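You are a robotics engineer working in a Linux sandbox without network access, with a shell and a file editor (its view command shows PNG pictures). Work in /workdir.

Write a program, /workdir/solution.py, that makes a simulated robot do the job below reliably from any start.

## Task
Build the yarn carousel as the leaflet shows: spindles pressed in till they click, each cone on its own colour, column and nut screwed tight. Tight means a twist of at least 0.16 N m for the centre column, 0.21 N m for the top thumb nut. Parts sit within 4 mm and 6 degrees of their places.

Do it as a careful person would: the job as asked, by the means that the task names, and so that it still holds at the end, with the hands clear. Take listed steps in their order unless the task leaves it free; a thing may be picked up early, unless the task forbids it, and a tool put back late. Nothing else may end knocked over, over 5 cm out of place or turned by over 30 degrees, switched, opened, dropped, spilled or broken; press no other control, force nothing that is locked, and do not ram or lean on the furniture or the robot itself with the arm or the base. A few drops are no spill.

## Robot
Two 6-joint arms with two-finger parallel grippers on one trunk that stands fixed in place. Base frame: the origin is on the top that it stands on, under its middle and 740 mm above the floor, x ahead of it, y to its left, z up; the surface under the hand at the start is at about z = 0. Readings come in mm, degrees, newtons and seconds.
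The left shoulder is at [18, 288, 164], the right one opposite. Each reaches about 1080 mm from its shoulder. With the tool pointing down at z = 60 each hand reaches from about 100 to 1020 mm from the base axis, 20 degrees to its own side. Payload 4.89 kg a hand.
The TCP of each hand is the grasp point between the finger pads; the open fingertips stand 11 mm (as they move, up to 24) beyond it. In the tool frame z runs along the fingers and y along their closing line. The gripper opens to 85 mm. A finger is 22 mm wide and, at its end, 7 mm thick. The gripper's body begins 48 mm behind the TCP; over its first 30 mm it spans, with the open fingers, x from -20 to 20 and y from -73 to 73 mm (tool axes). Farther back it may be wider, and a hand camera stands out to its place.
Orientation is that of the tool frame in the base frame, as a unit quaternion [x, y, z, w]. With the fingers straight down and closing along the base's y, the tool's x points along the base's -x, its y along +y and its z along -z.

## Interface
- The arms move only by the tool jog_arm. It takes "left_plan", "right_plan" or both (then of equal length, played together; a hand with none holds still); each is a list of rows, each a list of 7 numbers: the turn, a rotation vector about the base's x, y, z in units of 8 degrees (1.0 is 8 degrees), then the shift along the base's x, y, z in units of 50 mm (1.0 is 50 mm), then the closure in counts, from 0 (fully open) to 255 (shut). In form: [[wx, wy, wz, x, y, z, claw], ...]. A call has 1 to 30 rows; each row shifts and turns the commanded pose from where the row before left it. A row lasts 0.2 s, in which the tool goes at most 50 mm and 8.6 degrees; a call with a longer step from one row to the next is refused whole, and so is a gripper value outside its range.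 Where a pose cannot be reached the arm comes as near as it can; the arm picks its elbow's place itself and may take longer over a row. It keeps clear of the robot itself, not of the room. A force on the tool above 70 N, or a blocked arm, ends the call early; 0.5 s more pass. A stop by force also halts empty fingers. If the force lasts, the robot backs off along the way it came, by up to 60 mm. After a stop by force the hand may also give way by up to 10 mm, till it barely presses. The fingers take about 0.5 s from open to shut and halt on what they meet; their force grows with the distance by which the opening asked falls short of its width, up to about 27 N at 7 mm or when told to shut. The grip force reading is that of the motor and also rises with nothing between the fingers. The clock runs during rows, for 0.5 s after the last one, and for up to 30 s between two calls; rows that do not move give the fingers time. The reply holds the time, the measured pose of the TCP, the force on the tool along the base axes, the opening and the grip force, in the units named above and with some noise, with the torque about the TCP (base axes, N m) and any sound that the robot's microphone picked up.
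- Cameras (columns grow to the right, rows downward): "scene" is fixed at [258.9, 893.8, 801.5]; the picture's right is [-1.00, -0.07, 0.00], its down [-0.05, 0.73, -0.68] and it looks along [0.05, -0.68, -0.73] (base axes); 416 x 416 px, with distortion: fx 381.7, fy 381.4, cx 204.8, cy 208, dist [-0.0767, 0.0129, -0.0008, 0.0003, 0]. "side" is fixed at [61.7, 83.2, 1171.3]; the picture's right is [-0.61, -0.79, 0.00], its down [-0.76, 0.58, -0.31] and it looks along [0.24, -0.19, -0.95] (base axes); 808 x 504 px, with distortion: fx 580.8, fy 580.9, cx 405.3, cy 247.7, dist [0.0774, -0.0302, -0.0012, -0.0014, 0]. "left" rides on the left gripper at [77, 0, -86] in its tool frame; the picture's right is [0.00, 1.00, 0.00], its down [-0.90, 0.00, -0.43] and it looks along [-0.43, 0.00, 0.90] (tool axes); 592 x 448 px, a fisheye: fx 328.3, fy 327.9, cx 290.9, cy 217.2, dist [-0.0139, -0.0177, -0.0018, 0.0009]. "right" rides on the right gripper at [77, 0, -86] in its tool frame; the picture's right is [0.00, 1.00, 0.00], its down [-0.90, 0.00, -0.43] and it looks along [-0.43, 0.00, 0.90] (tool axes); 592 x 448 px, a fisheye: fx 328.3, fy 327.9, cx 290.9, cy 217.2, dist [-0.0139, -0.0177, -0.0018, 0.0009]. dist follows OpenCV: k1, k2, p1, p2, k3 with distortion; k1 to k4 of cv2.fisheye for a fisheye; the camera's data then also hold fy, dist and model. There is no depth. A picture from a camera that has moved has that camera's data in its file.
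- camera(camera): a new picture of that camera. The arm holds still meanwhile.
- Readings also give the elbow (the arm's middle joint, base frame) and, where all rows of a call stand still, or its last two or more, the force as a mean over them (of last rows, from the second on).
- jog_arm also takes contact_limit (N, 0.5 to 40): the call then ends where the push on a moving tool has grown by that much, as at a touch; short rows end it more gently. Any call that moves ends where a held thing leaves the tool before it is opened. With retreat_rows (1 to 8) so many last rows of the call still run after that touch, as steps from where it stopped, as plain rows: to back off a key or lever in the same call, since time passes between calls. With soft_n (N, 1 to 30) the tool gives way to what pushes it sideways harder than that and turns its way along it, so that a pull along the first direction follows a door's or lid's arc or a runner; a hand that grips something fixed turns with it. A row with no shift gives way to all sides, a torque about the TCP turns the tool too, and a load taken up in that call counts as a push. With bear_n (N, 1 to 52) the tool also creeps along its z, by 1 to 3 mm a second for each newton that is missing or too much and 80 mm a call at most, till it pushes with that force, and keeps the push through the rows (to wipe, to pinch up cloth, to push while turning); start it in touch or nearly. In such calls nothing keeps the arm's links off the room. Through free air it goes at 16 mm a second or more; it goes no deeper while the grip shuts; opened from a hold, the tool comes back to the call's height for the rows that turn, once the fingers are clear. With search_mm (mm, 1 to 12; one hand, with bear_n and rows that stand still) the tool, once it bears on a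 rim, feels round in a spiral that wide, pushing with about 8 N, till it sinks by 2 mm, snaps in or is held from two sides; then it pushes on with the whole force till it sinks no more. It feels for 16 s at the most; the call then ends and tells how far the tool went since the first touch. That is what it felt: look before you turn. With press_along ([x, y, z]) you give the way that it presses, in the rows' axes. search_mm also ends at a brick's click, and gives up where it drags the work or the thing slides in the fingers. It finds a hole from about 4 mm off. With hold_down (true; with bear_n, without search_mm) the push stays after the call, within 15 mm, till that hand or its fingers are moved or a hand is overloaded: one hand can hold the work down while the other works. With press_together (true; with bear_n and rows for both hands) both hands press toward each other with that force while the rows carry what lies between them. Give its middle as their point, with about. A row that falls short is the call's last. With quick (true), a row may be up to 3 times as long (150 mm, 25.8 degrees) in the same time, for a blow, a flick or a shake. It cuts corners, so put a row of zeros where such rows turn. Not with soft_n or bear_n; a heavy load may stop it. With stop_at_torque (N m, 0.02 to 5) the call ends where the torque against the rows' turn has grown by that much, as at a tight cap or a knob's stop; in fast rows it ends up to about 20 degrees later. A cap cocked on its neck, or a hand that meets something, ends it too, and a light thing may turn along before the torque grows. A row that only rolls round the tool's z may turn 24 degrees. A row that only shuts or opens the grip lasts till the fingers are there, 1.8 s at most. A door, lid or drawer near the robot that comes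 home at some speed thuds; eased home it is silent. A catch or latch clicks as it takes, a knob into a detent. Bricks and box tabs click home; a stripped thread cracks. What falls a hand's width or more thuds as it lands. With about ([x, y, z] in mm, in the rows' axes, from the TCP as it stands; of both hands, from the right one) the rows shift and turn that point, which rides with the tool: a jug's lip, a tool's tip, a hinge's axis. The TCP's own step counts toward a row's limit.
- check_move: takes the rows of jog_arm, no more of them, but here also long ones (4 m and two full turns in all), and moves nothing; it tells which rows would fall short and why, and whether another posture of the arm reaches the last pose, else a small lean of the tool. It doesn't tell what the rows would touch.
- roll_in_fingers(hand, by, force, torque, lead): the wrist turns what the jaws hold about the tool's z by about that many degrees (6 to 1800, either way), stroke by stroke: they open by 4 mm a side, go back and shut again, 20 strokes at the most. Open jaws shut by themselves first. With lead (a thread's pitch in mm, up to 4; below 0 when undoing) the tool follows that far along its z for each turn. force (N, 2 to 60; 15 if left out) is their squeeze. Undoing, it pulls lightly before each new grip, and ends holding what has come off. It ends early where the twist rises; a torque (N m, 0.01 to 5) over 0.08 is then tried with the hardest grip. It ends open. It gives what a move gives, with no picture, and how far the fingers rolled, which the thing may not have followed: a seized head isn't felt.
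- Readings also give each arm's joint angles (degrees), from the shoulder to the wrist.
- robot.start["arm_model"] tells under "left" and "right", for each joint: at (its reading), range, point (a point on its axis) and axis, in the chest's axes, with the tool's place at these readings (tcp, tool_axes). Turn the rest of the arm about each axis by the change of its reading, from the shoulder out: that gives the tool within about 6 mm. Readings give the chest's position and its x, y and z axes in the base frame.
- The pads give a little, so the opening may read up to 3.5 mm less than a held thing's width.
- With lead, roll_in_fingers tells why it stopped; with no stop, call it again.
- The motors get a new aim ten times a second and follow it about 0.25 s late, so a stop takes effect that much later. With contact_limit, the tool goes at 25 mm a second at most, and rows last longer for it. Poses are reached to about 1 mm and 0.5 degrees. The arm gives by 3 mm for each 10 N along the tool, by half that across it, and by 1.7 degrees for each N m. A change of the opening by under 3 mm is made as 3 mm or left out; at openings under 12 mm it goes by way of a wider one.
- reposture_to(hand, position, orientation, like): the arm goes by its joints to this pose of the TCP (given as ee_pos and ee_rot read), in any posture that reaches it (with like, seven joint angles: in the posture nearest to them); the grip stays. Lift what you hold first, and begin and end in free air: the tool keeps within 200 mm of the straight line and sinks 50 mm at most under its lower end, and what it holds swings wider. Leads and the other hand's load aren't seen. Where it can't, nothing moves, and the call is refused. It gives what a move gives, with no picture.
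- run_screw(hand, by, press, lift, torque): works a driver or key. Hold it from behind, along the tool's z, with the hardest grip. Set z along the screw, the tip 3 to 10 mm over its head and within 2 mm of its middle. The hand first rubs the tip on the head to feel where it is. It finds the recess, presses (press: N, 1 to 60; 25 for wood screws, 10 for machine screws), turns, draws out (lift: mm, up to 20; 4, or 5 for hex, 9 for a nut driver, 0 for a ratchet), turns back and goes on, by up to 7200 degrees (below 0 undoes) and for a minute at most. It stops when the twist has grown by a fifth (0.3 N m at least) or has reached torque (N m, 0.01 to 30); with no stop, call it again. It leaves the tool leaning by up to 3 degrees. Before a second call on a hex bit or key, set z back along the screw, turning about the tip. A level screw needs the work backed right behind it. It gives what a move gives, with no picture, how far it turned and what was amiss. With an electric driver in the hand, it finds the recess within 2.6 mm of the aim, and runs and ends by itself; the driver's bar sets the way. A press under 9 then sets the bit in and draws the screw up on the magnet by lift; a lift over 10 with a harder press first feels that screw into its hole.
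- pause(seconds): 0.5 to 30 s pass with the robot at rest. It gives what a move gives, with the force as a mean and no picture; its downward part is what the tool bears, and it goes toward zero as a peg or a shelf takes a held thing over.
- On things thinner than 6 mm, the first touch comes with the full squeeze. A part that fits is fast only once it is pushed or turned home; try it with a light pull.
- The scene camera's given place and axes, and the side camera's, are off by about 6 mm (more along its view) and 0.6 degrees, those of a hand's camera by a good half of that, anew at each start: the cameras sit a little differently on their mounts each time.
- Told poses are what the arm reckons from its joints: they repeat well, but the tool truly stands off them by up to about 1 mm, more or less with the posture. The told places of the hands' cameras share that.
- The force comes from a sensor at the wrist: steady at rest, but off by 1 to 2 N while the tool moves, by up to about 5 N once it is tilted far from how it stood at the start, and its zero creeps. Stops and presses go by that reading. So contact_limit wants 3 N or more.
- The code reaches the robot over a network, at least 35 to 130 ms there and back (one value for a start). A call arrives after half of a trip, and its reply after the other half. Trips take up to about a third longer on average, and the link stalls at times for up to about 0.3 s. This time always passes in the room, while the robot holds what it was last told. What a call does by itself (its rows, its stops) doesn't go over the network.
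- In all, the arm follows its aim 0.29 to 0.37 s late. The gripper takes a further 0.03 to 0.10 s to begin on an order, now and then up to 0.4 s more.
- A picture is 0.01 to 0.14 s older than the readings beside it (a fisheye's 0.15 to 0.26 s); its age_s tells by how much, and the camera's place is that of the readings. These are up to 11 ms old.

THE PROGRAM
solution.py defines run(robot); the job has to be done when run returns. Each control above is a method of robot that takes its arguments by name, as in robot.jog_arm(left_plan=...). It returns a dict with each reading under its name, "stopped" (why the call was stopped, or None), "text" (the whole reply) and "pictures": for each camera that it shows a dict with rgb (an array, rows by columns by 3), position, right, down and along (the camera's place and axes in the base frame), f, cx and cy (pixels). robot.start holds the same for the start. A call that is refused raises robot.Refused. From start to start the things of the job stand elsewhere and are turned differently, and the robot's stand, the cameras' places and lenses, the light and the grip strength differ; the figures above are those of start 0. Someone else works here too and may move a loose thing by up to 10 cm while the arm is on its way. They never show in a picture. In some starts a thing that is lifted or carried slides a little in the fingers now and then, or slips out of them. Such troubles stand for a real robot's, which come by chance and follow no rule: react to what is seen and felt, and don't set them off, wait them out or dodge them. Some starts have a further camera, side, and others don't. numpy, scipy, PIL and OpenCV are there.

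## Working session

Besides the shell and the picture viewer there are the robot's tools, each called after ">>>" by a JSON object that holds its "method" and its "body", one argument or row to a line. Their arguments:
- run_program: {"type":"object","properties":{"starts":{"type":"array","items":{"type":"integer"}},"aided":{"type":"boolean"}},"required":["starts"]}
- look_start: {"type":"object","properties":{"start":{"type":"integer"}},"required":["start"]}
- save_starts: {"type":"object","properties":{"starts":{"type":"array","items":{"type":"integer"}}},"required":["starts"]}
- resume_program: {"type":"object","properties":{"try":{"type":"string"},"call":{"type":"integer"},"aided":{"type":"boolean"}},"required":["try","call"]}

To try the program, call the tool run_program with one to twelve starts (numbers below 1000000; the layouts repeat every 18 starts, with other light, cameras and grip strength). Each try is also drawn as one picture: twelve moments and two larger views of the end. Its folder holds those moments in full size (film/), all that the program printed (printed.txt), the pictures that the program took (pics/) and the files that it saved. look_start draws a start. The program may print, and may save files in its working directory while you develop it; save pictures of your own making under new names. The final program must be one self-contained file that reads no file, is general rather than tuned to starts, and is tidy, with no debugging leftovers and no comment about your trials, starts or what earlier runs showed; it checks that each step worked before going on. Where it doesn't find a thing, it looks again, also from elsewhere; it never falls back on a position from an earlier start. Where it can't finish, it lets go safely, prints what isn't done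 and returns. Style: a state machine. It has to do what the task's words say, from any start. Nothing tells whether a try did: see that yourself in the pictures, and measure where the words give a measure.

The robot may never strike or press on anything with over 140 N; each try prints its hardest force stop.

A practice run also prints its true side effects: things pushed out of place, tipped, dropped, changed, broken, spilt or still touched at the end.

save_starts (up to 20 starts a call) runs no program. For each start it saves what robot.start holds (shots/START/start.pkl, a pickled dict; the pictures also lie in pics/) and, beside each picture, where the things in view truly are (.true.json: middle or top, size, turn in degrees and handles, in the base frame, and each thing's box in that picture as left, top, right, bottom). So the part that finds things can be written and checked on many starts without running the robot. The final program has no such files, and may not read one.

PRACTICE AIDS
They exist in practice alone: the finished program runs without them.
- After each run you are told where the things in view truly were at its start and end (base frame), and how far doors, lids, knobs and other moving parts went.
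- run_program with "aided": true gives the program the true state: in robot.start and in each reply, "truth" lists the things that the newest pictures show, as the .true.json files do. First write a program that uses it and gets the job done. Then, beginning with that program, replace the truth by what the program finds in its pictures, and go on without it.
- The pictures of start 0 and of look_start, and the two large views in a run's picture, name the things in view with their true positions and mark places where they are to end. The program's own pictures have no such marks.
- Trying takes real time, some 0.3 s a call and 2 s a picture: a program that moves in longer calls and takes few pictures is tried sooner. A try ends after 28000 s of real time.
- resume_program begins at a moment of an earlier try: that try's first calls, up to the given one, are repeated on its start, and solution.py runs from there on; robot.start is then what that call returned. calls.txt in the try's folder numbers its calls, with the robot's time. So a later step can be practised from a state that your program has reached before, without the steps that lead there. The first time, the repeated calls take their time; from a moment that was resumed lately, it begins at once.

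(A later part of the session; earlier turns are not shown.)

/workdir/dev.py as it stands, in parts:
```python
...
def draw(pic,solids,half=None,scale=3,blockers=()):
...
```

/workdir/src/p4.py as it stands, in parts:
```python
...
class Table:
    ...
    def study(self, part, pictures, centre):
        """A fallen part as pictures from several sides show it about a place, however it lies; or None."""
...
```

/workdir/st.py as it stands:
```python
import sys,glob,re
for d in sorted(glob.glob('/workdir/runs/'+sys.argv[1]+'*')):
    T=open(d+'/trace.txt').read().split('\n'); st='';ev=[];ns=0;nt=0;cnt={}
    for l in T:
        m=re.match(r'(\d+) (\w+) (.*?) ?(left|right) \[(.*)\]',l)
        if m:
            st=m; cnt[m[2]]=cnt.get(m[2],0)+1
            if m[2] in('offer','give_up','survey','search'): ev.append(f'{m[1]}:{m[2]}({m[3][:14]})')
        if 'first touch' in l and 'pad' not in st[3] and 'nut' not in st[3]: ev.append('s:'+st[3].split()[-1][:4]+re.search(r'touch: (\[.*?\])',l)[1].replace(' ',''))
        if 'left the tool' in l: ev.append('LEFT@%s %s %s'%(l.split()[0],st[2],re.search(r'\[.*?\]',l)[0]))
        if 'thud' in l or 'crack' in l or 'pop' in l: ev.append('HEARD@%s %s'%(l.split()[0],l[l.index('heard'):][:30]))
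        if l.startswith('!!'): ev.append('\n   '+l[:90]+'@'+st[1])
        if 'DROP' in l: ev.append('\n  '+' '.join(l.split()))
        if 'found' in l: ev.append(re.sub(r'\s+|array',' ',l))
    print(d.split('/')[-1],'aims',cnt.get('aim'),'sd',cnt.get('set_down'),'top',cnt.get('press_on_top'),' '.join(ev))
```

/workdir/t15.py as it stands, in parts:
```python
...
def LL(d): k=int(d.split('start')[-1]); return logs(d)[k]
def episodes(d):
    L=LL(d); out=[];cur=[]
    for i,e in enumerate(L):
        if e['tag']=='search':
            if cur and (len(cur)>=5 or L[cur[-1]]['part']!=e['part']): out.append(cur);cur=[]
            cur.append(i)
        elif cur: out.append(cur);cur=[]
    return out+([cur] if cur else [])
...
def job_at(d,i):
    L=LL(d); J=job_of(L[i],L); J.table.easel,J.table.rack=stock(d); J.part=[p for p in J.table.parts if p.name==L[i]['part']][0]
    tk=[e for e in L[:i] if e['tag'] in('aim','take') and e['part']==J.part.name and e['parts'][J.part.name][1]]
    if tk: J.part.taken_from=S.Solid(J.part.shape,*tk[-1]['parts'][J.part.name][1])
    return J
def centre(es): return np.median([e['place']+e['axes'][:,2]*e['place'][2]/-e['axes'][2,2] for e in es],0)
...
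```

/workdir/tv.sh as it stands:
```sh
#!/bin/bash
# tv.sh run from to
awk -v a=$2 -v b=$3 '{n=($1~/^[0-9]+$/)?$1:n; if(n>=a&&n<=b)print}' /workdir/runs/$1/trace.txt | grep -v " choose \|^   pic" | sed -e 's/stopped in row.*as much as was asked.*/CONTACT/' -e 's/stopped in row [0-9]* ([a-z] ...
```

>>> {"method": "run_program", "body": {
  "starts": [58,48,59,60,61,62],
  "aided": true
}}

```text
start 58: the program ran to its end; ended at 1416 s after 658 calls; force stops 0; side effects: none; picture: runs/031_start58/film.png
truly, at the start (base frame, mm): iron foot middle [214.0, 144.0, 34.0], turned -175.0 degrees; thrust ring middle [153.0, 579.0, 4.0], turned 29.0 degrees; turntable middle [272.0, 391.0, 17.0], turned 86.0 degrees; yarn cone middle [364.0, 168.0, 32.0], turned -42.0 degrees; yarn cone middle [130.0, -51.0, 32.0], turned 151.0 degrees; yarn cone middle [156.0, -149.0, 32.0], turned 123.0 degrees; yarn cone middle [277.0, -207.0, 32.0], turned 32.0 degrees; yarn cone middle [340.0, 78.0, 32.0], turned -171.0 degrees; yarn cone middle [544.0, -203.0, 32.0], turned 165.0 degrees; yarn guide middle [295.0, 591.0, 8.0], turned -70.0 degrees; felt needle pad middle [183.0, -263.0, 8.0], turned 109.0 degrees; centre column middle [520.0, 335.0, 64.0], turned -31.0 degrees; cone spindle middle [393.0, -27.0, 56.0], turned 1.0 degrees; cone spindle middle [393.0, -69.0, 56.0], turned 1.0 degrees; cone spindle middle [394.0, -111.0, 56.0], turned 1.0 degrees; cone spindle middle [394.0, -153.0, 56.0], turned 1.0 degrees
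truly, at the end (base frame, mm): iron foot middle [214.0, 145.0, 34.0], turned -175.0 degrees; turntable middle [214.0, 145.0, 37.0], turned 23.0 degrees; yarn cone middle [272.0, 169.0, 68.0], turned -69.0 degrees; yarn cone middle [222.0, 206.0, 68.0], turned -167.0 degrees; yarn cone middle [165.0, 182.0, 68.0], turned -142.0 degrees; yarn cone middle [156.0, 121.0, 68.0], turned 101.0 degrees; yarn cone middle [206.0, 83.0, 68.0], turned -173.0 degrees; yarn cone middle [263.0, 108.0, 68.0], turned -85.0 degrees; yarn guide middle [213.0, 145.0, 148.0], turned 146.0 degrees; felt needle pad middle [214.0, 145.0, 164.0], turned 164.0 degrees; centre column middle [214.0, 145.0, 119.0], turned -136.0 degrees; cone spindle middle [271.0, 168.0, 68.0], turned 45.0 degrees; cone spindle middle [222.0, 206.0, 68.0], turned 55.0 degrees; cone spindle middle [165.0, 182.0, 68.0], turned 37.0 degrees; cone spindle middle [157.0, 121.0, 68.0], turned -45.0 degrees; cone spindle middle [206.0, 83.0, 68.0], turned -14.0 degrees
spindle on green: it did not find its socket
The carousel is built.

start 48: the program ran to its end; ended at 1318 s after 589 calls; force stops 0; side effects: none; picture: runs/031_start48/film.png
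truly, at the start (base frame, mm): iron foot middle [186.0, 108.0, 34.0], turned 94.0 degrees; thrust ring middle [249.0, 467.0, 4.0], turned 160.0 degrees; turntable middle [341.0, 307.0, 17.0], turned 88.0 degrees; yarn cone middle [380.0, 79.0, 32.0], turned 163.0 degrees; yarn cone middle [536.0, -233.0, 32.0], turned -46.0 degrees; yarn cone middle [256.0, -300.0, 32.0], turned -175.0 degrees; yarn cone middle [330.0, -143.0, 32.0], turned -16.0 degrees; yarn cone middle [629.0, -303.0, 32.0], turned -61.0 degrees; yarn cone middle [213.0, -214.0, 32.0], turned -26.0 degrees; yarn guide middle [424.0, 497.0, 8.0], turned 8.0 degrees; felt needle pad middle [353.0, -226.0, 8.0], turned -43.0 degrees; centre column middle [486.0, 352.0, 64.0], turned -18.0 degrees; cone spindle middle [435.0, -75.0, 56.0], turned 0.0 degrees; cone spindle middle [435.0, -117.0, 56.0], turned 0.0 degrees; cone spindle middle [435.0, -159.0, 56.0], turned 0.0 degrees; cone spindle middle [435.0, -201.0, 56.0], turned 0.0 degrees
truly, at the end (base frame, mm): iron foot middle [186.0, 109.0, 34.0], turned 93.0 degrees; thrust ring middle [186.0, 109.0, 16.0], turned 84.0 degrees; turntable middle [186.0, 109.0, 37.0], turned 38.0 degrees; yarn cone middle [235.0, 147.0, 68.0], turned -140.0 degrees; yarn cone middle [178.0, 171.0, 68.0], turned 57.0 degrees; yarn cone middle [128.0, 133.0, 68.0], turned -103.0 degrees; yarn cone middle [137.0, 72.0, 68.0], turned 58.0 degrees; yarn cone middle [195.0, 48.0, 68.0], turned -50.0 degrees; yarn cone middle [243.0, 86.0, 68.0], turned 22.0 degrees; yarn guide middle [186.0, 109.0, 148.0], turned -81.0 degrees; felt needle pad middle [186.0, 109.0, 164.0], turned 5.0 degrees; centre column middle [186.0, 109.0, 119.0], turned -76.0 degrees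; cone spindle middle [235.0, 147.0, 68.0], turned 41.0 degrees; cone spindle middle [177.0, 171.0, 68.0], turned 31.0 degrees; cone spindle middle [128.0, 133.0, 68.0], turned 2.0 degrees; cone spindle middle [137.0, 71.0, 68.0], turned -3.0 degrees
orange cone: it stuck on the way down
The carousel is built.

start 59: the program ran to its end; ended at 1250 s after 528 calls; force stops 0; side effects: none; picture: runs/031_start59/film.png
truly, at the start (base frame, mm): iron foot middle [190.0, -47.0, 34.0], turned 176.0 degrees; thrust ring middle [449.0, 24.0, 4.0], turned 118.0 degrees; turntable middle [199.0, 221.0, 17.0], turned 171.0 degrees; yarn cone middle [192.0, -400.0, 32.0], turned -78.0 degrees; yarn cone middle [518.0, -415.0, 32.0], turned 12.0 degrees; yarn cone middle [548.0, -324.0, 32.0], turned 52.0 degrees; yarn cone middle [254.0, -293.0, 32.0], turned 16.0 degrees; yarn cone middle [163.0, -563.0, 32.0], turned -108.0 degrees; yarn cone middle [251.0, -177.0, 32.0], turned -112.0 degrees; yarn guide middle [415.0, 325.0, 8.0], turned 177.0 degrees; felt needle pad middle [368.0, -445.0, 8.0], turned -31.0 degrees; centre column middle [412.0, 214.0, 64.0], turned 18.0 degrees; cone spindle middle [428.0, -79.0, 56.0], turned -8.0 degrees; cone spindle middle [422.0, -121.0, 56.0], turned -8.0 degrees; cone spindle middle [416.0, -162.0, 56.0], turned -8.0 degrees; cone spindle middle [410.0, -204.0, 56.0], turned -8.0 degrees
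truly, at the end (base frame, mm): iron foot middle [190.0, -47.0, 34.0], turned 176.0 degrees; thrust ring middle [190.0, -47.0, 16.0], turned 102.0 degrees; turntable middle [190.0, -47.0, 37.0], turned 129.0 degrees; yarn cone middle [151.0, 0.0, 68.0], turned -43.0 degrees; yarn cone middle [129.0, -58.0, 68.0], turned 122.0 degrees; yarn cone middle [169.0, -105.0, 68.0], turned 32.0 degrees; yarn cone middle [230.0, -95.0, 68.0], turned 49.0 degrees; yarn cone middle [252.0, -38.0, 68.0], turned 13.0 degrees; yarn cone middle [213.0, 11.0, 68.0], turned -21.0 degrees; yarn guide middle [190.0, -47.0, 148.0], turned 132.0 degrees; felt needle pad middle [190.0, -47.0, 164.0], turned 52.0 degrees; centre column middle [190.0, -47.0, 119.0], turned -24.0 degrees; cone spindle middle [151.0, 1.0, 68.0], turned 19.0 degrees; cone spindle middle [129.0, -57.0, 68.0], turned -4.0 degrees; cone spindle middle [168.0, -105.0, 68.0], turned -13.0 degrees; cone spindle middle [229.0, -95.0, 68.0], turned -28.0 degrees
The carousel is built.

start 60: the program ran to its end; ended at 1463 s after 673 calls; force stops 0; side effects: none; picture: runs/031_start60/film.png
truly, at the start (base frame, mm): iron foot middle [248.0, 45.0, 34.0], turned 179.0 degrees; thrust ring middle [487.0, 407.0, 4.0], turned -131.0 degrees; turntable middle [306.0, 284.0, 17.0], turned 16.0 degrees; yarn cone middle [345.0, -116.0, 32.0], turned -33.0 degrees; yarn cone middle [532.0, -316.0, 32.0], turned 80.0 degrees; yarn cone middle [463.0, -336.0, 32.0], turned 117.0 degrees; yarn cone middle [292.0, -406.0, 32.0], turned 12.0 degrees; yarn cone middle [346.0, -248.0, 32.0], turned 79.0 degrees; yarn cone middle [117.0, -194.0, 32.0], turned -119.0 degrees; yarn guide middle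 [212.0, 501.0, 8.0], turned 99.0 degrees; felt needle pad middle [463.0, -456.0, 8.0], turned -107.0 degrees; centre column middle [461.0, 279.0, 64.0], turned 5.0 degrees; cone spindle middle [442.0, -63.0, 56.0], turned -2.0 degrees; cone spindle middle [441.0, -105.0, 56.0], turned -2.0 degrees; cone spindle middle [439.0, -146.0, 56.0], turned -2.0 degrees; cone spindle middle [437.0, -188.0, 56.0], turned -2.0 degrees
truly, at the end (base frame, mm): iron foot middle [248.0, 45.0, 34.0], turned 179.0 degrees; thrust ring middle [248.0, 45.0, 16.0], turned 169.0 degrees; turntable middle [248.0, 45.0, 37.0], turned -20.0 degrees; yarn cone middle [306.0, 24.0, 68.0], turned -6.0 degrees; yarn cone middle [296.0, 85.0, 68.0], turned -175.0 degrees; yarn cone middle [238.0, 106.0, 68.0], turned 180.0 degrees; yarn cone middle [190.0, 67.0, 68.0], turned 63.0 degrees; yarn cone middle [200.0, 5.0, 68.0], turned 47.0 degrees; yarn cone middle [259.0, -16.0, 68.0], turned -149.0 degrees; yarn guide middle [248.0, 45.0, 148.0], turned -28.0 degrees; felt needle pad middle [248.0, 45.0, 164.0], turned -22.0 degrees; centre column middle [248.0, 45.0, 119.0], turned -36.0 degrees; cone spindle middle [306.0, 24.0, 68.0], turned 35.0 degrees; cone spindle middle [296.0, 85.0, 68.0], turned 47.0 degrees; cone spindle middle [237.0, 106.0, 68.0], turned -12.0 degrees; cone spindle middle [190.0, 67.0, 68.0], turned -5.0 degrees
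green cone: the carry was cut short
green cone: no grip can be reached
green cone: the hand was stopped
green cone: no grip can be reached
blue cone: the carry was cut short
The carousel is built.

start 61: the program ran to its end; ended at 1479 s after 576 calls; force stops 0; side effects: none; picture: runs/031_start61/film.png
truly, at the start (base frame, mm): iron foot middle [241.0, 76.0, 34.0], turned 5.0 degrees; thrust ring middle [485.0, 144.0, 4.0], turned 179.0 degrees; turntable middle [246.0, 490.0, 17.0], turned -5.0 degrees; yarn cone middle [81.0, -235.0, 32.0], turned 93.0 degrees; yarn cone middle [448.0, -12.0, 32.0], turned 56.0 degrees; yarn cone middle [115.0, -315.0, 32.0], turned -123.0 degrees; yarn cone middle [264.0, -347.0, 32.0], turned 15.0 degrees; yarn cone middle [289.0, -58.0, 32.0], turned -73.0 degrees; yarn cone middle [340.0, -241.0, 32.0], turned -177.0 degrees; yarn guide middle [462.0, 523.0, 8.0], turned 11.0 degrees; felt needle pad middle [214.0, -64.0, 8.0], turned -27.0 degrees; centre column middle [419.0, 391.0, 64.0], turned 4.0 degrees; cone spindle middle [418.0, -95.0, 56.0], turned -1.0 degrees; cone spindle middle [417.0, -137.0, 56.0], turned -1.0 degrees; cone spindle middle [416.0, -179.0, 56.0], turned -1.0 degrees; cone spindle middle [416.0, -221.0, 56.0], turned -1.0 degrees
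truly, at the end (base frame, mm): iron foot middle [241.0, 76.0, 34.0], turned 5.0 degrees; thrust ring middle [242.0, 76.0, 16.0], turned 153.0 degrees; turntable middle [241.0, 77.0, 37.0], turned -90.0 degrees; yarn cone middle [241.0, 15.0, 68.0], turned 45.0 degrees; yarn cone middle [295.0, 46.0, 68.0], turned 73.0 degrees; yarn cone middle [296.0, 108.0, 68.0], turned -93.0 degrees; yarn cone middle [242.0, 139.0, 68.0], turned 43.0 degrees; yarn cone middle [188.0, 108.0, 68.0], turned -82.0 degrees; yarn cone middle [188.0, 47.0, 68.0], turned -77.0 degrees; yarn guide middle [241.0, 76.0, 148.0], turned -91.0 degrees; felt needle pad middle [241.0, 77.0, 164.0], turned -19.0 degrees; centre column middle [241.0, 76.0, 119.0], turned -58.0 degrees; cone spindle middle [241.0, 15.0, 68.0], turned 20.0 degrees; cone spindle middle [295.0, 45.0, 68.0], turned -24.0 degrees; cone spindle middle [295.0, 107.0, 68.0], turned -22.0 degrees; cone spindle middle [242.0, 139.0, 68.0], turned -15.0 degrees
thumb nut: it does not come tight
The carousel is built.

start 62: the program ran to its end; ended at 1242 s after 539 calls; force stops 0; side effects: none; picture: runs/031_start62/film.png
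truly, at the start (base frame, mm): iron foot middle [384.0, 132.0, 34.0], turned 0.0 degrees; thrust ring middle [451.0, 308.0, 4.0], turned 7.0 degrees; turntable middle [122.0, 208.0, 17.0], turned -161.0 degrees; yarn cone middle [102.0, -203.0, 32.0], turned 29.0 degrees; yarn cone middle [245.0, 42.0, 32.0], turned 88.0 degrees; yarn cone middle [141.0, -292.0, 32.0], turned -108.0 degrees; yarn cone middle [247.0, -253.0, 32.0], turned 57.0 degrees; yarn cone middle [352.0, -177.0, 32.0], turned -20.0 degrees; yarn cone middle [375.0, -301.0, 32.0], turned 153.0 degrees; yarn guide middle [330.0, 603.0, 8.0], turned -116.0 degrees; felt needle pad middle [199.0, -95.0, 8.0], turned -28.0 degrees; centre column middle [502.0, 400.0, 64.0], turned -18.0 degrees; cone spindle middle [459.0, -59.0, 56.0], turned -5.0 degrees; cone spindle middle [455.0, -100.0, 56.0], turned -5.0 degrees; cone spindle middle [451.0, -142.0, 56.0], turned -5.0 degrees; cone spindle middle [448.0, -184.0, 56.0], turned -5.0 degrees
truly, at the end (base frame, mm): iron foot middle [384.0, 132.0, 34.0], turned 0.0 degrees; thrust ring middle [383.0, 132.0, 16.0], turned -17.0 degrees; turntable middle [384.0, 132.0, 37.0], turned -170.0 degrees; yarn cone middle [322.0, 123.0, 68.0], turned 60.0 degrees; yarn cone middle [361.0, 74.0, 68.0], turned 30.0 degrees; yarn cone middle [423.0, 85.0, 68.0], turned -132.0 degrees; yarn cone middle [445.0, 143.0, 68.0], turned 114.0 degrees; yarn cone middle [406.0, 191.0, 68.0], turned -50.0 degrees; yarn cone middle [344.0, 181.0, 68.0], turned -168.0 degrees; yarn guide middle [383.0, 132.0, 148.0], turned -171.0 degrees; felt needle pad middle [383.0, 132.0, 164.0], turned -19.0 degrees; centre column middle [384.0, 132.0, 119.0], turned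 -53.0 degrees; cone spindle middle [323.0, 122.0, 68.0], turned 36.0 degrees; cone spindle middle [362.0, 74.0, 68.0], turned 31.0 degrees; cone spindle middle [423.0, 85.0, 68.0], turned -37.0 degrees; cone spindle middle [445.0, 143.0, 68.0], turned -38.0 degrees
The carousel is built.
```

```bash
cd /workdir && python3 st.py 031; grep -h '\[28.0\]' runs/031_*/trace.txt | awk '{printf "%s/%s%s ", $6,$10,($0~/snap/)?"S":""}'; echo; n=$(grep -n "does not come tight" runs/031_start61/trace.txt | head -1 | cut -d: -f1); sed -n "$((n-22)),$((n+32))p" runs/031_start61/trace.txt | grep -v "^   pic" | sed -e 's/  */ /g' | cut -c1-260
```

```text
031_start48 aims 22 sd 4 top 6 s:ring[-0.8,0.6,-40.2] s:turn[-0.4,-0.4,0.0] HEARD@324 heard: pop 
   !! orange cone: it stuck on the way down@323 
   !! The carousel is built.@589
031_start58 aims 23 sd 5 top 6 
   !! spindle on green: it did not find its socket@231 
   !! The carousel is built.@658
031_start59 aims 21 sd 3 top 6 s:ring[-0.3,0.5,-40.3] 
   !! The carousel is built.@528
031_start60 aims 21 sd 2 top 6 s:turn[-0.6,0.5,-32.1] LEFT@351 carry [193.7, 77.3, 186.6] 
   !! green cone: the carry was cut short@349 353:search(green cone)  found ( ([227. , 35.6, 56.4]),  ([-95.9, 27.3, -7.4])) 
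   !! green cone: no grip can be reached@370 372:search(green cone)  found ( ([228.7, 38.9, 56.3]),  ([-97.5, 21.3, -6.6])) 
   !! green cone: the hand was stopped@391 395:search(green cone)  found ( ([226.8, 52.5, 54.6]),  ([-99. , -13.3, -5.3])) 
   !! green cone: no grip can be reached@410 412:search(green cone)  found ( ([228.6, 53.1, 54.9]),  ([-98.6, -16. , -3.9])) 435:offer(green cone) LEFT@491 carry [266.0, -179.3, 157.4] HEARD@491 heard: thud / stopped in row 1 
   !! blue cone: the carry was cut short@489 493:search(blue cone)  found ( ([ 291.3, -211.7, 0. ]),  ([ 0., 0., 100.])) 
   !! The carousel is built.@673
031_start61 aims 23 sd 4 top 6 s:colu[-0.1,0.0,-0.1] 
   !! thumb nut: it does not come tight@555 
   !! The carousel is built.@576
031_start62 aims 22 sd 3 top 6 s:ring[-0.5,0.2,-0.2] LEFT@511 insert [382.2, 129.7, 176.8] 
   !! The carousel is built.@539
134.9]/4.4] 134.9]/5.3] 132.9]/25.1] 134.4]/5.8] 134.2]/5.6]S 134.1]/4.3] 134.0]/3.9] 134.2]/4.1] 134.4]/4.8] 134.4]/4.5]S 134.5]/4.5] 133.2]/25.7]S 134.5]/3.7] 134.7]/4.7] 134.5]/5.0] 134.2]/3.5]S 133.2]/26.7] 133.1]/27.9]S 134.2]/3.0] 134.3]/3.4] 133.1]/24.5]S 133.0]/25.6] 134.6]/5.4] 134.4]/5.4] 133.8]/3.6] 134.4]/3.3] 132.8]/25.0]S 133.1]/23.9]S 134.5]/3.0] 134.4]/3.3] 133.9]/3.6] 133.9]/3.5] 133.3]/24.4]S 133.1]/24.9]S 133.1]/24.9]S 133.1]/25.4]S 
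543 take thumb nut right [ 497.4 -124.1 73.3 15. 0. ]
 545 right 1111.7 [497.1, -121.7, 27.0] F [-1.0, -0.3, 0.0] op 52.5 [8.0] 
 548 right 1116.6 [496.7, -122.1, 56.9] F [-0.5, 0.1, -1.0] op 31.8 [12.0] 
 held [-0.4 -0. 27. ] 0.0 under 29.9 op 31.8
548 carry thumb nut right [ 497.5 -122.3 56.3 15. 0. ]
550 align thumb nut right [242.3 78.3 235. 51.2 0. ]
 held [-0.6 0.1 26.9] 0.0 under 208.1 op 31.8
551 insert thumb nut right [242.3 78.3 235. 51.2 0. ]
 555 right 1129.7 [243.2, 78.5, 206.5] F [-0.8, -0.5, -0.1] op 31.4 [5.0] stopped in row 12 (right hand): the force on the tool changed by as much as was asked; the commanded pose now lies on the row's line, as far along as 
 held [-0.6 0.1 26.9] 0.0 under 179.6 op 31.4
555 screw thumb nut right [243.2 78.5 206.5 51.7 -0.2]
 556 right 1131.3 [243.0, 78.5, 206.5] F [-0.8, -0.6, 0.1] op 31.4 [4.0] stopped in row 5 (right hand): the force on the tool changed by as much as was asked; the commanded pose now lies on the row's line, as far along as t
 557 right 1196.6 [242.0, 77.2, 202.0] F [-1.0, 0.1, -0.2] op 47.7 [1440, 20, 0.32, 1.25] fingers rolled: 1050.0 / strokes: 7
 558 right 1259.5 [242.1, 76.9, 200.2] F [-0.3, 0.5, -0.5] op 47.7 [1440, 20, 0.32, 1.25] fingers rolled: 900.0 / strokes: 6
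 559 right 1307.6 [242.0, 76.8, 199.4] F [-0.4, -0.1, -0.1] op 47.7 [1440, 20, 0.32, 1.25] fingers rolled: 247.0 / strokes: 5 / stopped: the twist at the wrist rose to the torque asked for
 560 right 1325.1 [240.7, 76.4, 199.3] F [-0.7, 0.1, -0.2] op 48.1 [1440, 20, 0.32, 1.25] fingers rolled: 60.0 / strokes: 2 / stopped: the twist at the wrist rose to the torque asked for
 561 right 1341.5 [241.4, 76.6, 199.3] F [-1.0, 0.3, -0.5] op 47.7 [1440, 20, 0.32, 1.25] fingers rolled: 64.0 / strokes: 2 / stopped: the twist at the wrist rose to the torque asked for
 562 right 1358.9 [241.2, 76.7, 199.3] F [-0.9, 0.4, -0.7] op 46.6 [1440, 20, 0.32, 1.25] fingers rolled: 60.0 / strokes: 2 / stopped: the twist at the wrist rose to the torque asked for
 563 right 1376.8 [241.0, 76.6, 199.1] F [-0.1, -0.1, -0.4] op 48.1 [1440, 20, 0.32, 1.25] fingers rolled: 60.0 / strokes: 2 / stopped: the twist at the wrist rose to the torque asked for
!! thumb nut: it does not come tight
564 recover thumb nut right [241. 76.6 199.1 10.4 -0.3]
 565 right 1380.3 [241.0, 76.8, 199.5] F [-0.6, -1.0, -0.4] op 31.4 [np.float64(11.0)] stopped in row 5 (right hand): the force on the tool changed by as much as was asked; the commanded pose now lies on the row's line, as far along as t
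 566 right 1381.8 [241.0, 76.6, 199.6] F [-0.5, 0.4, -0.2] op 31.4 [np.float64(10.0)] stopped in row 4 (right hand): the force on the tool changed by as much as was asked; the commanded pose now lies on the row's line, as far along as t
566 screw thumb nut right [241. 76.6 199.6 10.6 -0.5]
 567 right 1382.8 [241.0, 76.6, 199.6] F [-0.7, -0.1, 2.3] op 31.4 [4.0] 
 568 right 1398.5 [241.0, 76.6, 199.5] F [-1.0, 0.1, -0.1] op 47.7 [1440, 20, 0.32, 1.25] fingers rolled: 49.0 / strokes: 2 / stopped: the twist at the wrist rose to the torque asked for
 569 right 1416.2 [239.4, 76.3, 199.4] F [-0.8, 0.2, -0.1] op 46.6 [1440, 20, 0.32, 1.25] fingers rolled: 53.0 / strokes: 2 / stopped: the twist at the wrist rose to the torque asked for
 570 right 1456.2 [241.8, 76.8, 198.6] F [-1.1, 0.1, -1.0] op 47.4 [1440, 20, 0.32, 1.25] fingers rolled: 171.0 / strokes: 5 / stopped: the twist at the wrist rose to the torque asked for
 571 right 1468.1 [241.7, 76.7, 198.7] F [-0.3, 0.2, -0.8] op 47.4 [1440, 20, 0.32, 1.25] fingers rolled: 0.0 / strokes: 2 / stopped: the twist at the wrist rose to the torque asked for
571 release thumb nut right [ 241.7 76.7 198.7 -199.6 0.4]
573 verify thumb nut right [ 241.7 76.7 242. -199.6 0.4]
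574 choose thumb nut right [ 241.7 76.7 242. -199.6 0.4]
574 withdraw right [ 241.7 76.7 242. -199.6 0.4]
576 report right [ 427.2 -518.4 400. -15. 0. ]
!! The carousel is built.
```

```bash
cd /workdir && ./tv.sh 031_start48 312 350 150; for d in runs/023_* runs/031_*; do grep "1440, 20" $d/trace.txt | sed -e 's/.*1440, 20, \(0.3[0-9]*\),.*rolled: \([0-9]*\).*strokes: [0-9]*\(.*\)/\1:\2\3/' -e 's/ \/ stopped: the twist at the wrist rose to the torque asked for/T/' -e 's/^0.3:/c/' -e 's/^0.32:/n/' | tr '\n' ' ' | cut -c1-200; echo; done
```

```text
 313 right 545.3 [534.9, -232.4, 81.3] F [0.4, 0.1, -0.2] op 32.9 [12.0] 
 held [ 0.9 -0. 51.4] 0.2 under 29.9 op 32.9
313 carry orange cone right [ 535.3 -231.6 81.2 -75. 0. ]
 check ['right hand would fall short: row 14 (row 14: the arm would meet the other arm; short by 67.0 mm and 0.0 degrees; no clear posture ']
 check ['right hand would fall short: row 14 (row 14: the arm would meet the other arm; short by 74.0 mm and 0.0 degrees; another posture o']
318 align orange cone right [176. 171.4 187.9 71.5 0.2]
 held [ 0.9 -0. 51.4] 0.2 under 136.4 op 32.9
319 insert orange cone right [176. 171.4 187.9 71.5 0.2]
 323 right 560.2 [175.8, 171.1, 157.6] F [0.1, -1.4, 3.1] op 32.9 [5.0] 
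 held [ 0.9 -0. 51.4] 0.2 under 106.2 op 32.9
323 slide_home orange cone right [176. 171.9 156.5 71.5 0.2]
 324 right 562.5 [175.4, 171.7, 134.5] F [0.8, -0.4, 0.2] op 32.9 [9.0] right hand out of reach, approached as far as the arm can: row 8 (row 8: the a
 325 right 567.5 [175.4, 171.6, 134.5] F [0.9, -0.4, 0.0] op 32.9 [5.0] 
 326 right 572.6 [175.4, 171.6, 134.5] F [1.0, -0.6, 0.4] op 32.9 [5.0] 
 327 right 577.7 [175.4, 171.6, 134.5] F [0.9, -0.4, 0.0] op 32.9 [10.0] 
 328 right 582.7 [175.4, 171.6, 134.5] F [0.9, -0.5, 0.1] op 32.9 [10.0] 
 held [ 0.9 -0. 51.4] 0.2 under 83.1 op 32.9
!! orange cone: it stuck on the way down
328 recover orange cone right [175.4 171.6 134.5 71.4 0.4]
 329 right 586.4 [175.6, 171.6, 170.1] F [0.2, -0.6, -0.3] op 32.9 [np.float64(10.1)] 
329 carry orange cone right [175.4 171.6 170.9 71.4 0.4]
 check ['right hand would fall short: row 14 (row 14: the arm would meet the other arm; short by 73.0 mm and 0.0 degrees; no clear posture ']
 check ['right hand would fall short: row 14 (row 14: the arm would meet the other arm; short by 78.0 mm and 0.0 degrees; no clear posture ']
 check ['right hand would fall short: row 14 (row 14: the arm would meet the other arm; short by 78.0 mm and 0.0 degrees; another posture o']
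 check ['right hand would fall short: row 12, 14 (row 12: the arm would meet the other arm; short by 3.0 mm and 2.0 degrees; another postur']
 check ['right hand would fall short: row 13, 14 (row 13: the arm would meet the other arm; short by 5.0 mm and 0.0 degrees; another postur']
 check ['right hand would fall short: row 14 (row 14: the arm would meet the other arm; short by 52.0 mm and 0.0 degrees; no clear posture ']
335 set_down orange cone right [175.4 171.6 170.9 71.4 0.4]
 339 right 593.6 [360.6, 180.0, 58.8] F [-0.1, -0.4, 0.5] op 32.9 [6.0] 
 340 right 595.9 [360.9, 180.0, 52.0] F [0.4, 0.0, 1.0] op 32.9 [4.0] CONTACT
342 approach orange cone right [360.9 180. 109. 31.9 0.2]
346 aim orange cone left [360. 180. 112.2 -15. 0. ]
347 take orange cone left [360. 180. 112.2 -15. 0. ]
 349 left 614.3 [363.0, 178.9, 50.2] F [0.0, -0.7, 0.3] op 55.5 [8.0] 
c1050 c380T c0T n1050 n900 n298T n0T 

c1050 c384T c0T n1050 n900 n204T n7T 

c1050 c415T c0T n1050 n910 n226T n0T 

c1050 c394T c0T n1050 n900 n275T n0T 

c1050 c396T c1T n1050 n900 n269T n1T 

c1050 c384T c0T n1050 n900 n235T n0T 

c1050 c385T c0T n1050 n900 n303T n0T 

c1050 c379T c5T n1050 n900 n270T n0T 

c1050 c380T c0T n1050 n900 n252T n16T n0T 

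c1050 c380T c19T c0T n1090 n900 n186T n7T 

c1050 c388T c138T c1T n1050 n900 n292T n0T 


c1050 c384T c1T n1050 n900 n230T n1T 

c1050 c383T c6T n1050 n900 n260T n0T 

c1050 c387T c0T n1050 n900 n253T n13T n0T 

c1050 c382T c0T n1050 n900 n260T n11T n0T 

c1050 c388T c0T n1050 n900 n247T n60T n64T n60T n60T n49T n53T n171T n0T 

c1060 c385T c1T n1050 n900 n327T n0T 
```

```bash
cd /workdir && ./tv.sh 031_start60 349 450 170 | grep -v "cpu" | awk '/check/{n++; if(n>6) next} {print}'; cat > t17.py <<'E'
from t15 import *
d='runs/031_start60'; L=LL(d)
ep=episodes(d)[0]; J=job_at(d,ep[0]); p=J.part; pics=[PP(L[i]) for i in ep]
p.solid=J.table.study(p,pics,centre([L[i] for i in ep]))
cv2.imwrite('v/a.png',np.hstack([draw(q,[p.solid],110,2) for q in pics[:3]]))
E
python3 t17.py
```

```text
 349 right 606.3 [290.9, -406.5, 81.2] F [-0.9, -0.1, 0.3] op 32.0 [12.0] 
 held [-0.1 -0. 50.5] -0.0 under 30.7 op 32.0
349 carry green cone right [ 291. -406.3 81.2 -15. 0. ]
 351 right 612.1 [193.7, 77.3, 186.6] F [-0.3, -0.2, 0.6] op 0.0 [] : the held thing left the tool; the commanded pose is now the measured one
!! green cone: the carry was cut short
351 recover green cone right [193.7 77.3 186.6 57. 0. ]
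353 search green cone right [193.7 77.3 236.6 57. 0. ]
 found (array([227. , 35.6, 56.4]), array([-95.9, 27.3, -7.4]))
370 approach green cone left [ 202.7 48.1 172.3 -252.4 10. ]
!! green cone: no grip can be reached
370 recover green cone left [ 202.7 48.1 172.3 -252.4 10. ]
372 search green cone left [ 206. 40.3 222. -252.4 10.3]
 found (array([228.7, 38.9, 56.3]), array([-97.5, 21.3, -6.6]))
388 approach green cone left [ 208.9 16.3 172.3 -246.5 10. ]
391 take green cone left [ 229. 38.1 120.3 -192.7 14.8]
 393 left 693.6 [220.3, 41.4, 88.2] F [-0.7, 0.3, 0.3] op 44.1 [8.0] CONTACT
!! green cone: the hand was stopped
393 recover green cone left [ 220.3 41.4 88.2 -192.3 14.8]
395 search green cone left [ 232.8 38.7 136.5 -192.3 14.8]
 found (array([226.8, 52.5, 54.6]), array([-99. , -13.3, -5.3]))
410 approach green cone left [ 201.1 15.3 172.3 -264.2 10. ]
!! green cone: no grip can be reached
410 recover green cone left [ 201.1 15.3 172.3 -264.2 10. ]
412 search green cone left [ 202.3 6.2 220.6 -264.1 10.1]
 found (array([228.6, 53.1, 54.9]), array([-98.6, -16. , -3.9]))
428 approach green cone left [ 203.4 18.9 172.3 -255.2 10. ]
431 take green cone left [ 229.5 53.3 121.7 -170.8 15. ]
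 433 left 767.1 [215.7, 51.0, 67.9] F [0.7, 1.3, 3.4] op 44.5 [8.0] 
 435 left 771.4 [215.2, 51.0, 95.7] F [0.3, -0.8, -1.8] op 38.2 [12.0] 
 held [15.9 -0. 9.3] 106.9 under 82.7 op 38.2
435 carry green cone left [ 215.2 50.9 97.5 -170.8 15. ]
435 offer green cone left [ 215.2 50.9 97.5 -170.8 15. ]
 check ['left hand would fall short: row 12, 13 (row 12: joint 4 at its end (1 is at the shoulder); short by 30.0 mm and 7.0 degrees; no cl']
 check ['left hand would fall short: row 13 (row 13: joint 4 at its end (1 is at the shoulder); short by 112.0 mm and 0.0 degrees; no clear']
 check ['left hand would fall short: row 12, 13 (row 12: joint 4 at its end (1 is at the shoulder); short by 43.0 mm and 10.0 degrees; no c']
 check ['left hand would fall short: row 13 (row 13: joint 4 at its end (1 is at the shoulder); short by 123.0 mm and 0.0 degrees; no clear']
 check ['left hand would fall short: row 12, 13 (row 12: joint 4 at its end (1 is at the shoulder); short by 60.0 mm and 14.0 degrees; no c']
 check ['left hand would fall short: row 12, 13 (row 12: joint 4 at its end (1 is at the shoulder); short by 6.0 mm and 1.0 degrees; no cle']
```

View /workdir/v/a.png

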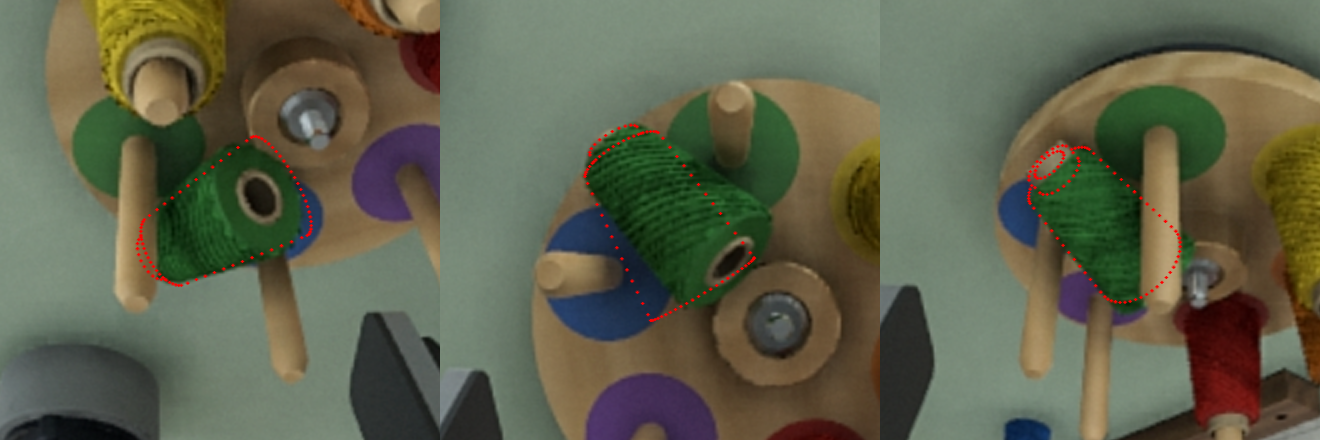

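```bash
cd /workdir && ls && wc -l src/*.py && cat mk.sh
```

```text
cam.py
data.py
dev.py
e1.py
e10.py
e11.py
e2.py
e3.py
e4.py
e5.py
e6.py
e7.py
e8.py
e9.py
ed.py
mk.sh
mont.py
mounts.pkl
pics
runs
samples.pkl
shots
sol_v1_dev.py
sol_v2_dev.py
solution.py
src
src_v1
src_v2
src_v3
st.py
start0
t1.py
t10.py
t11.py
t12.py
t13.py
t14.py
t15.py
t16.py
t17.py
t2.py
t3.py
t4.py
t5.py
t6.py
t7.py
t8.py
t9.py
tv.sh
v
xlib.py
    75 src/p0.py
   288 src/p1.py
   359 src/p2.py
   145 src/p3.py
   261 src/p4.py
   764 src/p5.py
    34 src/s_drop.py
    45 src/t_collect.py
    54 src/tail_dev.py
  2025 total
#!/bin/sh
cd /workdir; cat src/p[0-9].py $([ "$1" = final ] || echo src/tail_dev.py) $2 > solution.py; python3 -c "import ast;ast.parse(open('solution.py').read())"; python3 -m pyflakes solution.py 2>/dev/null | head; date
```

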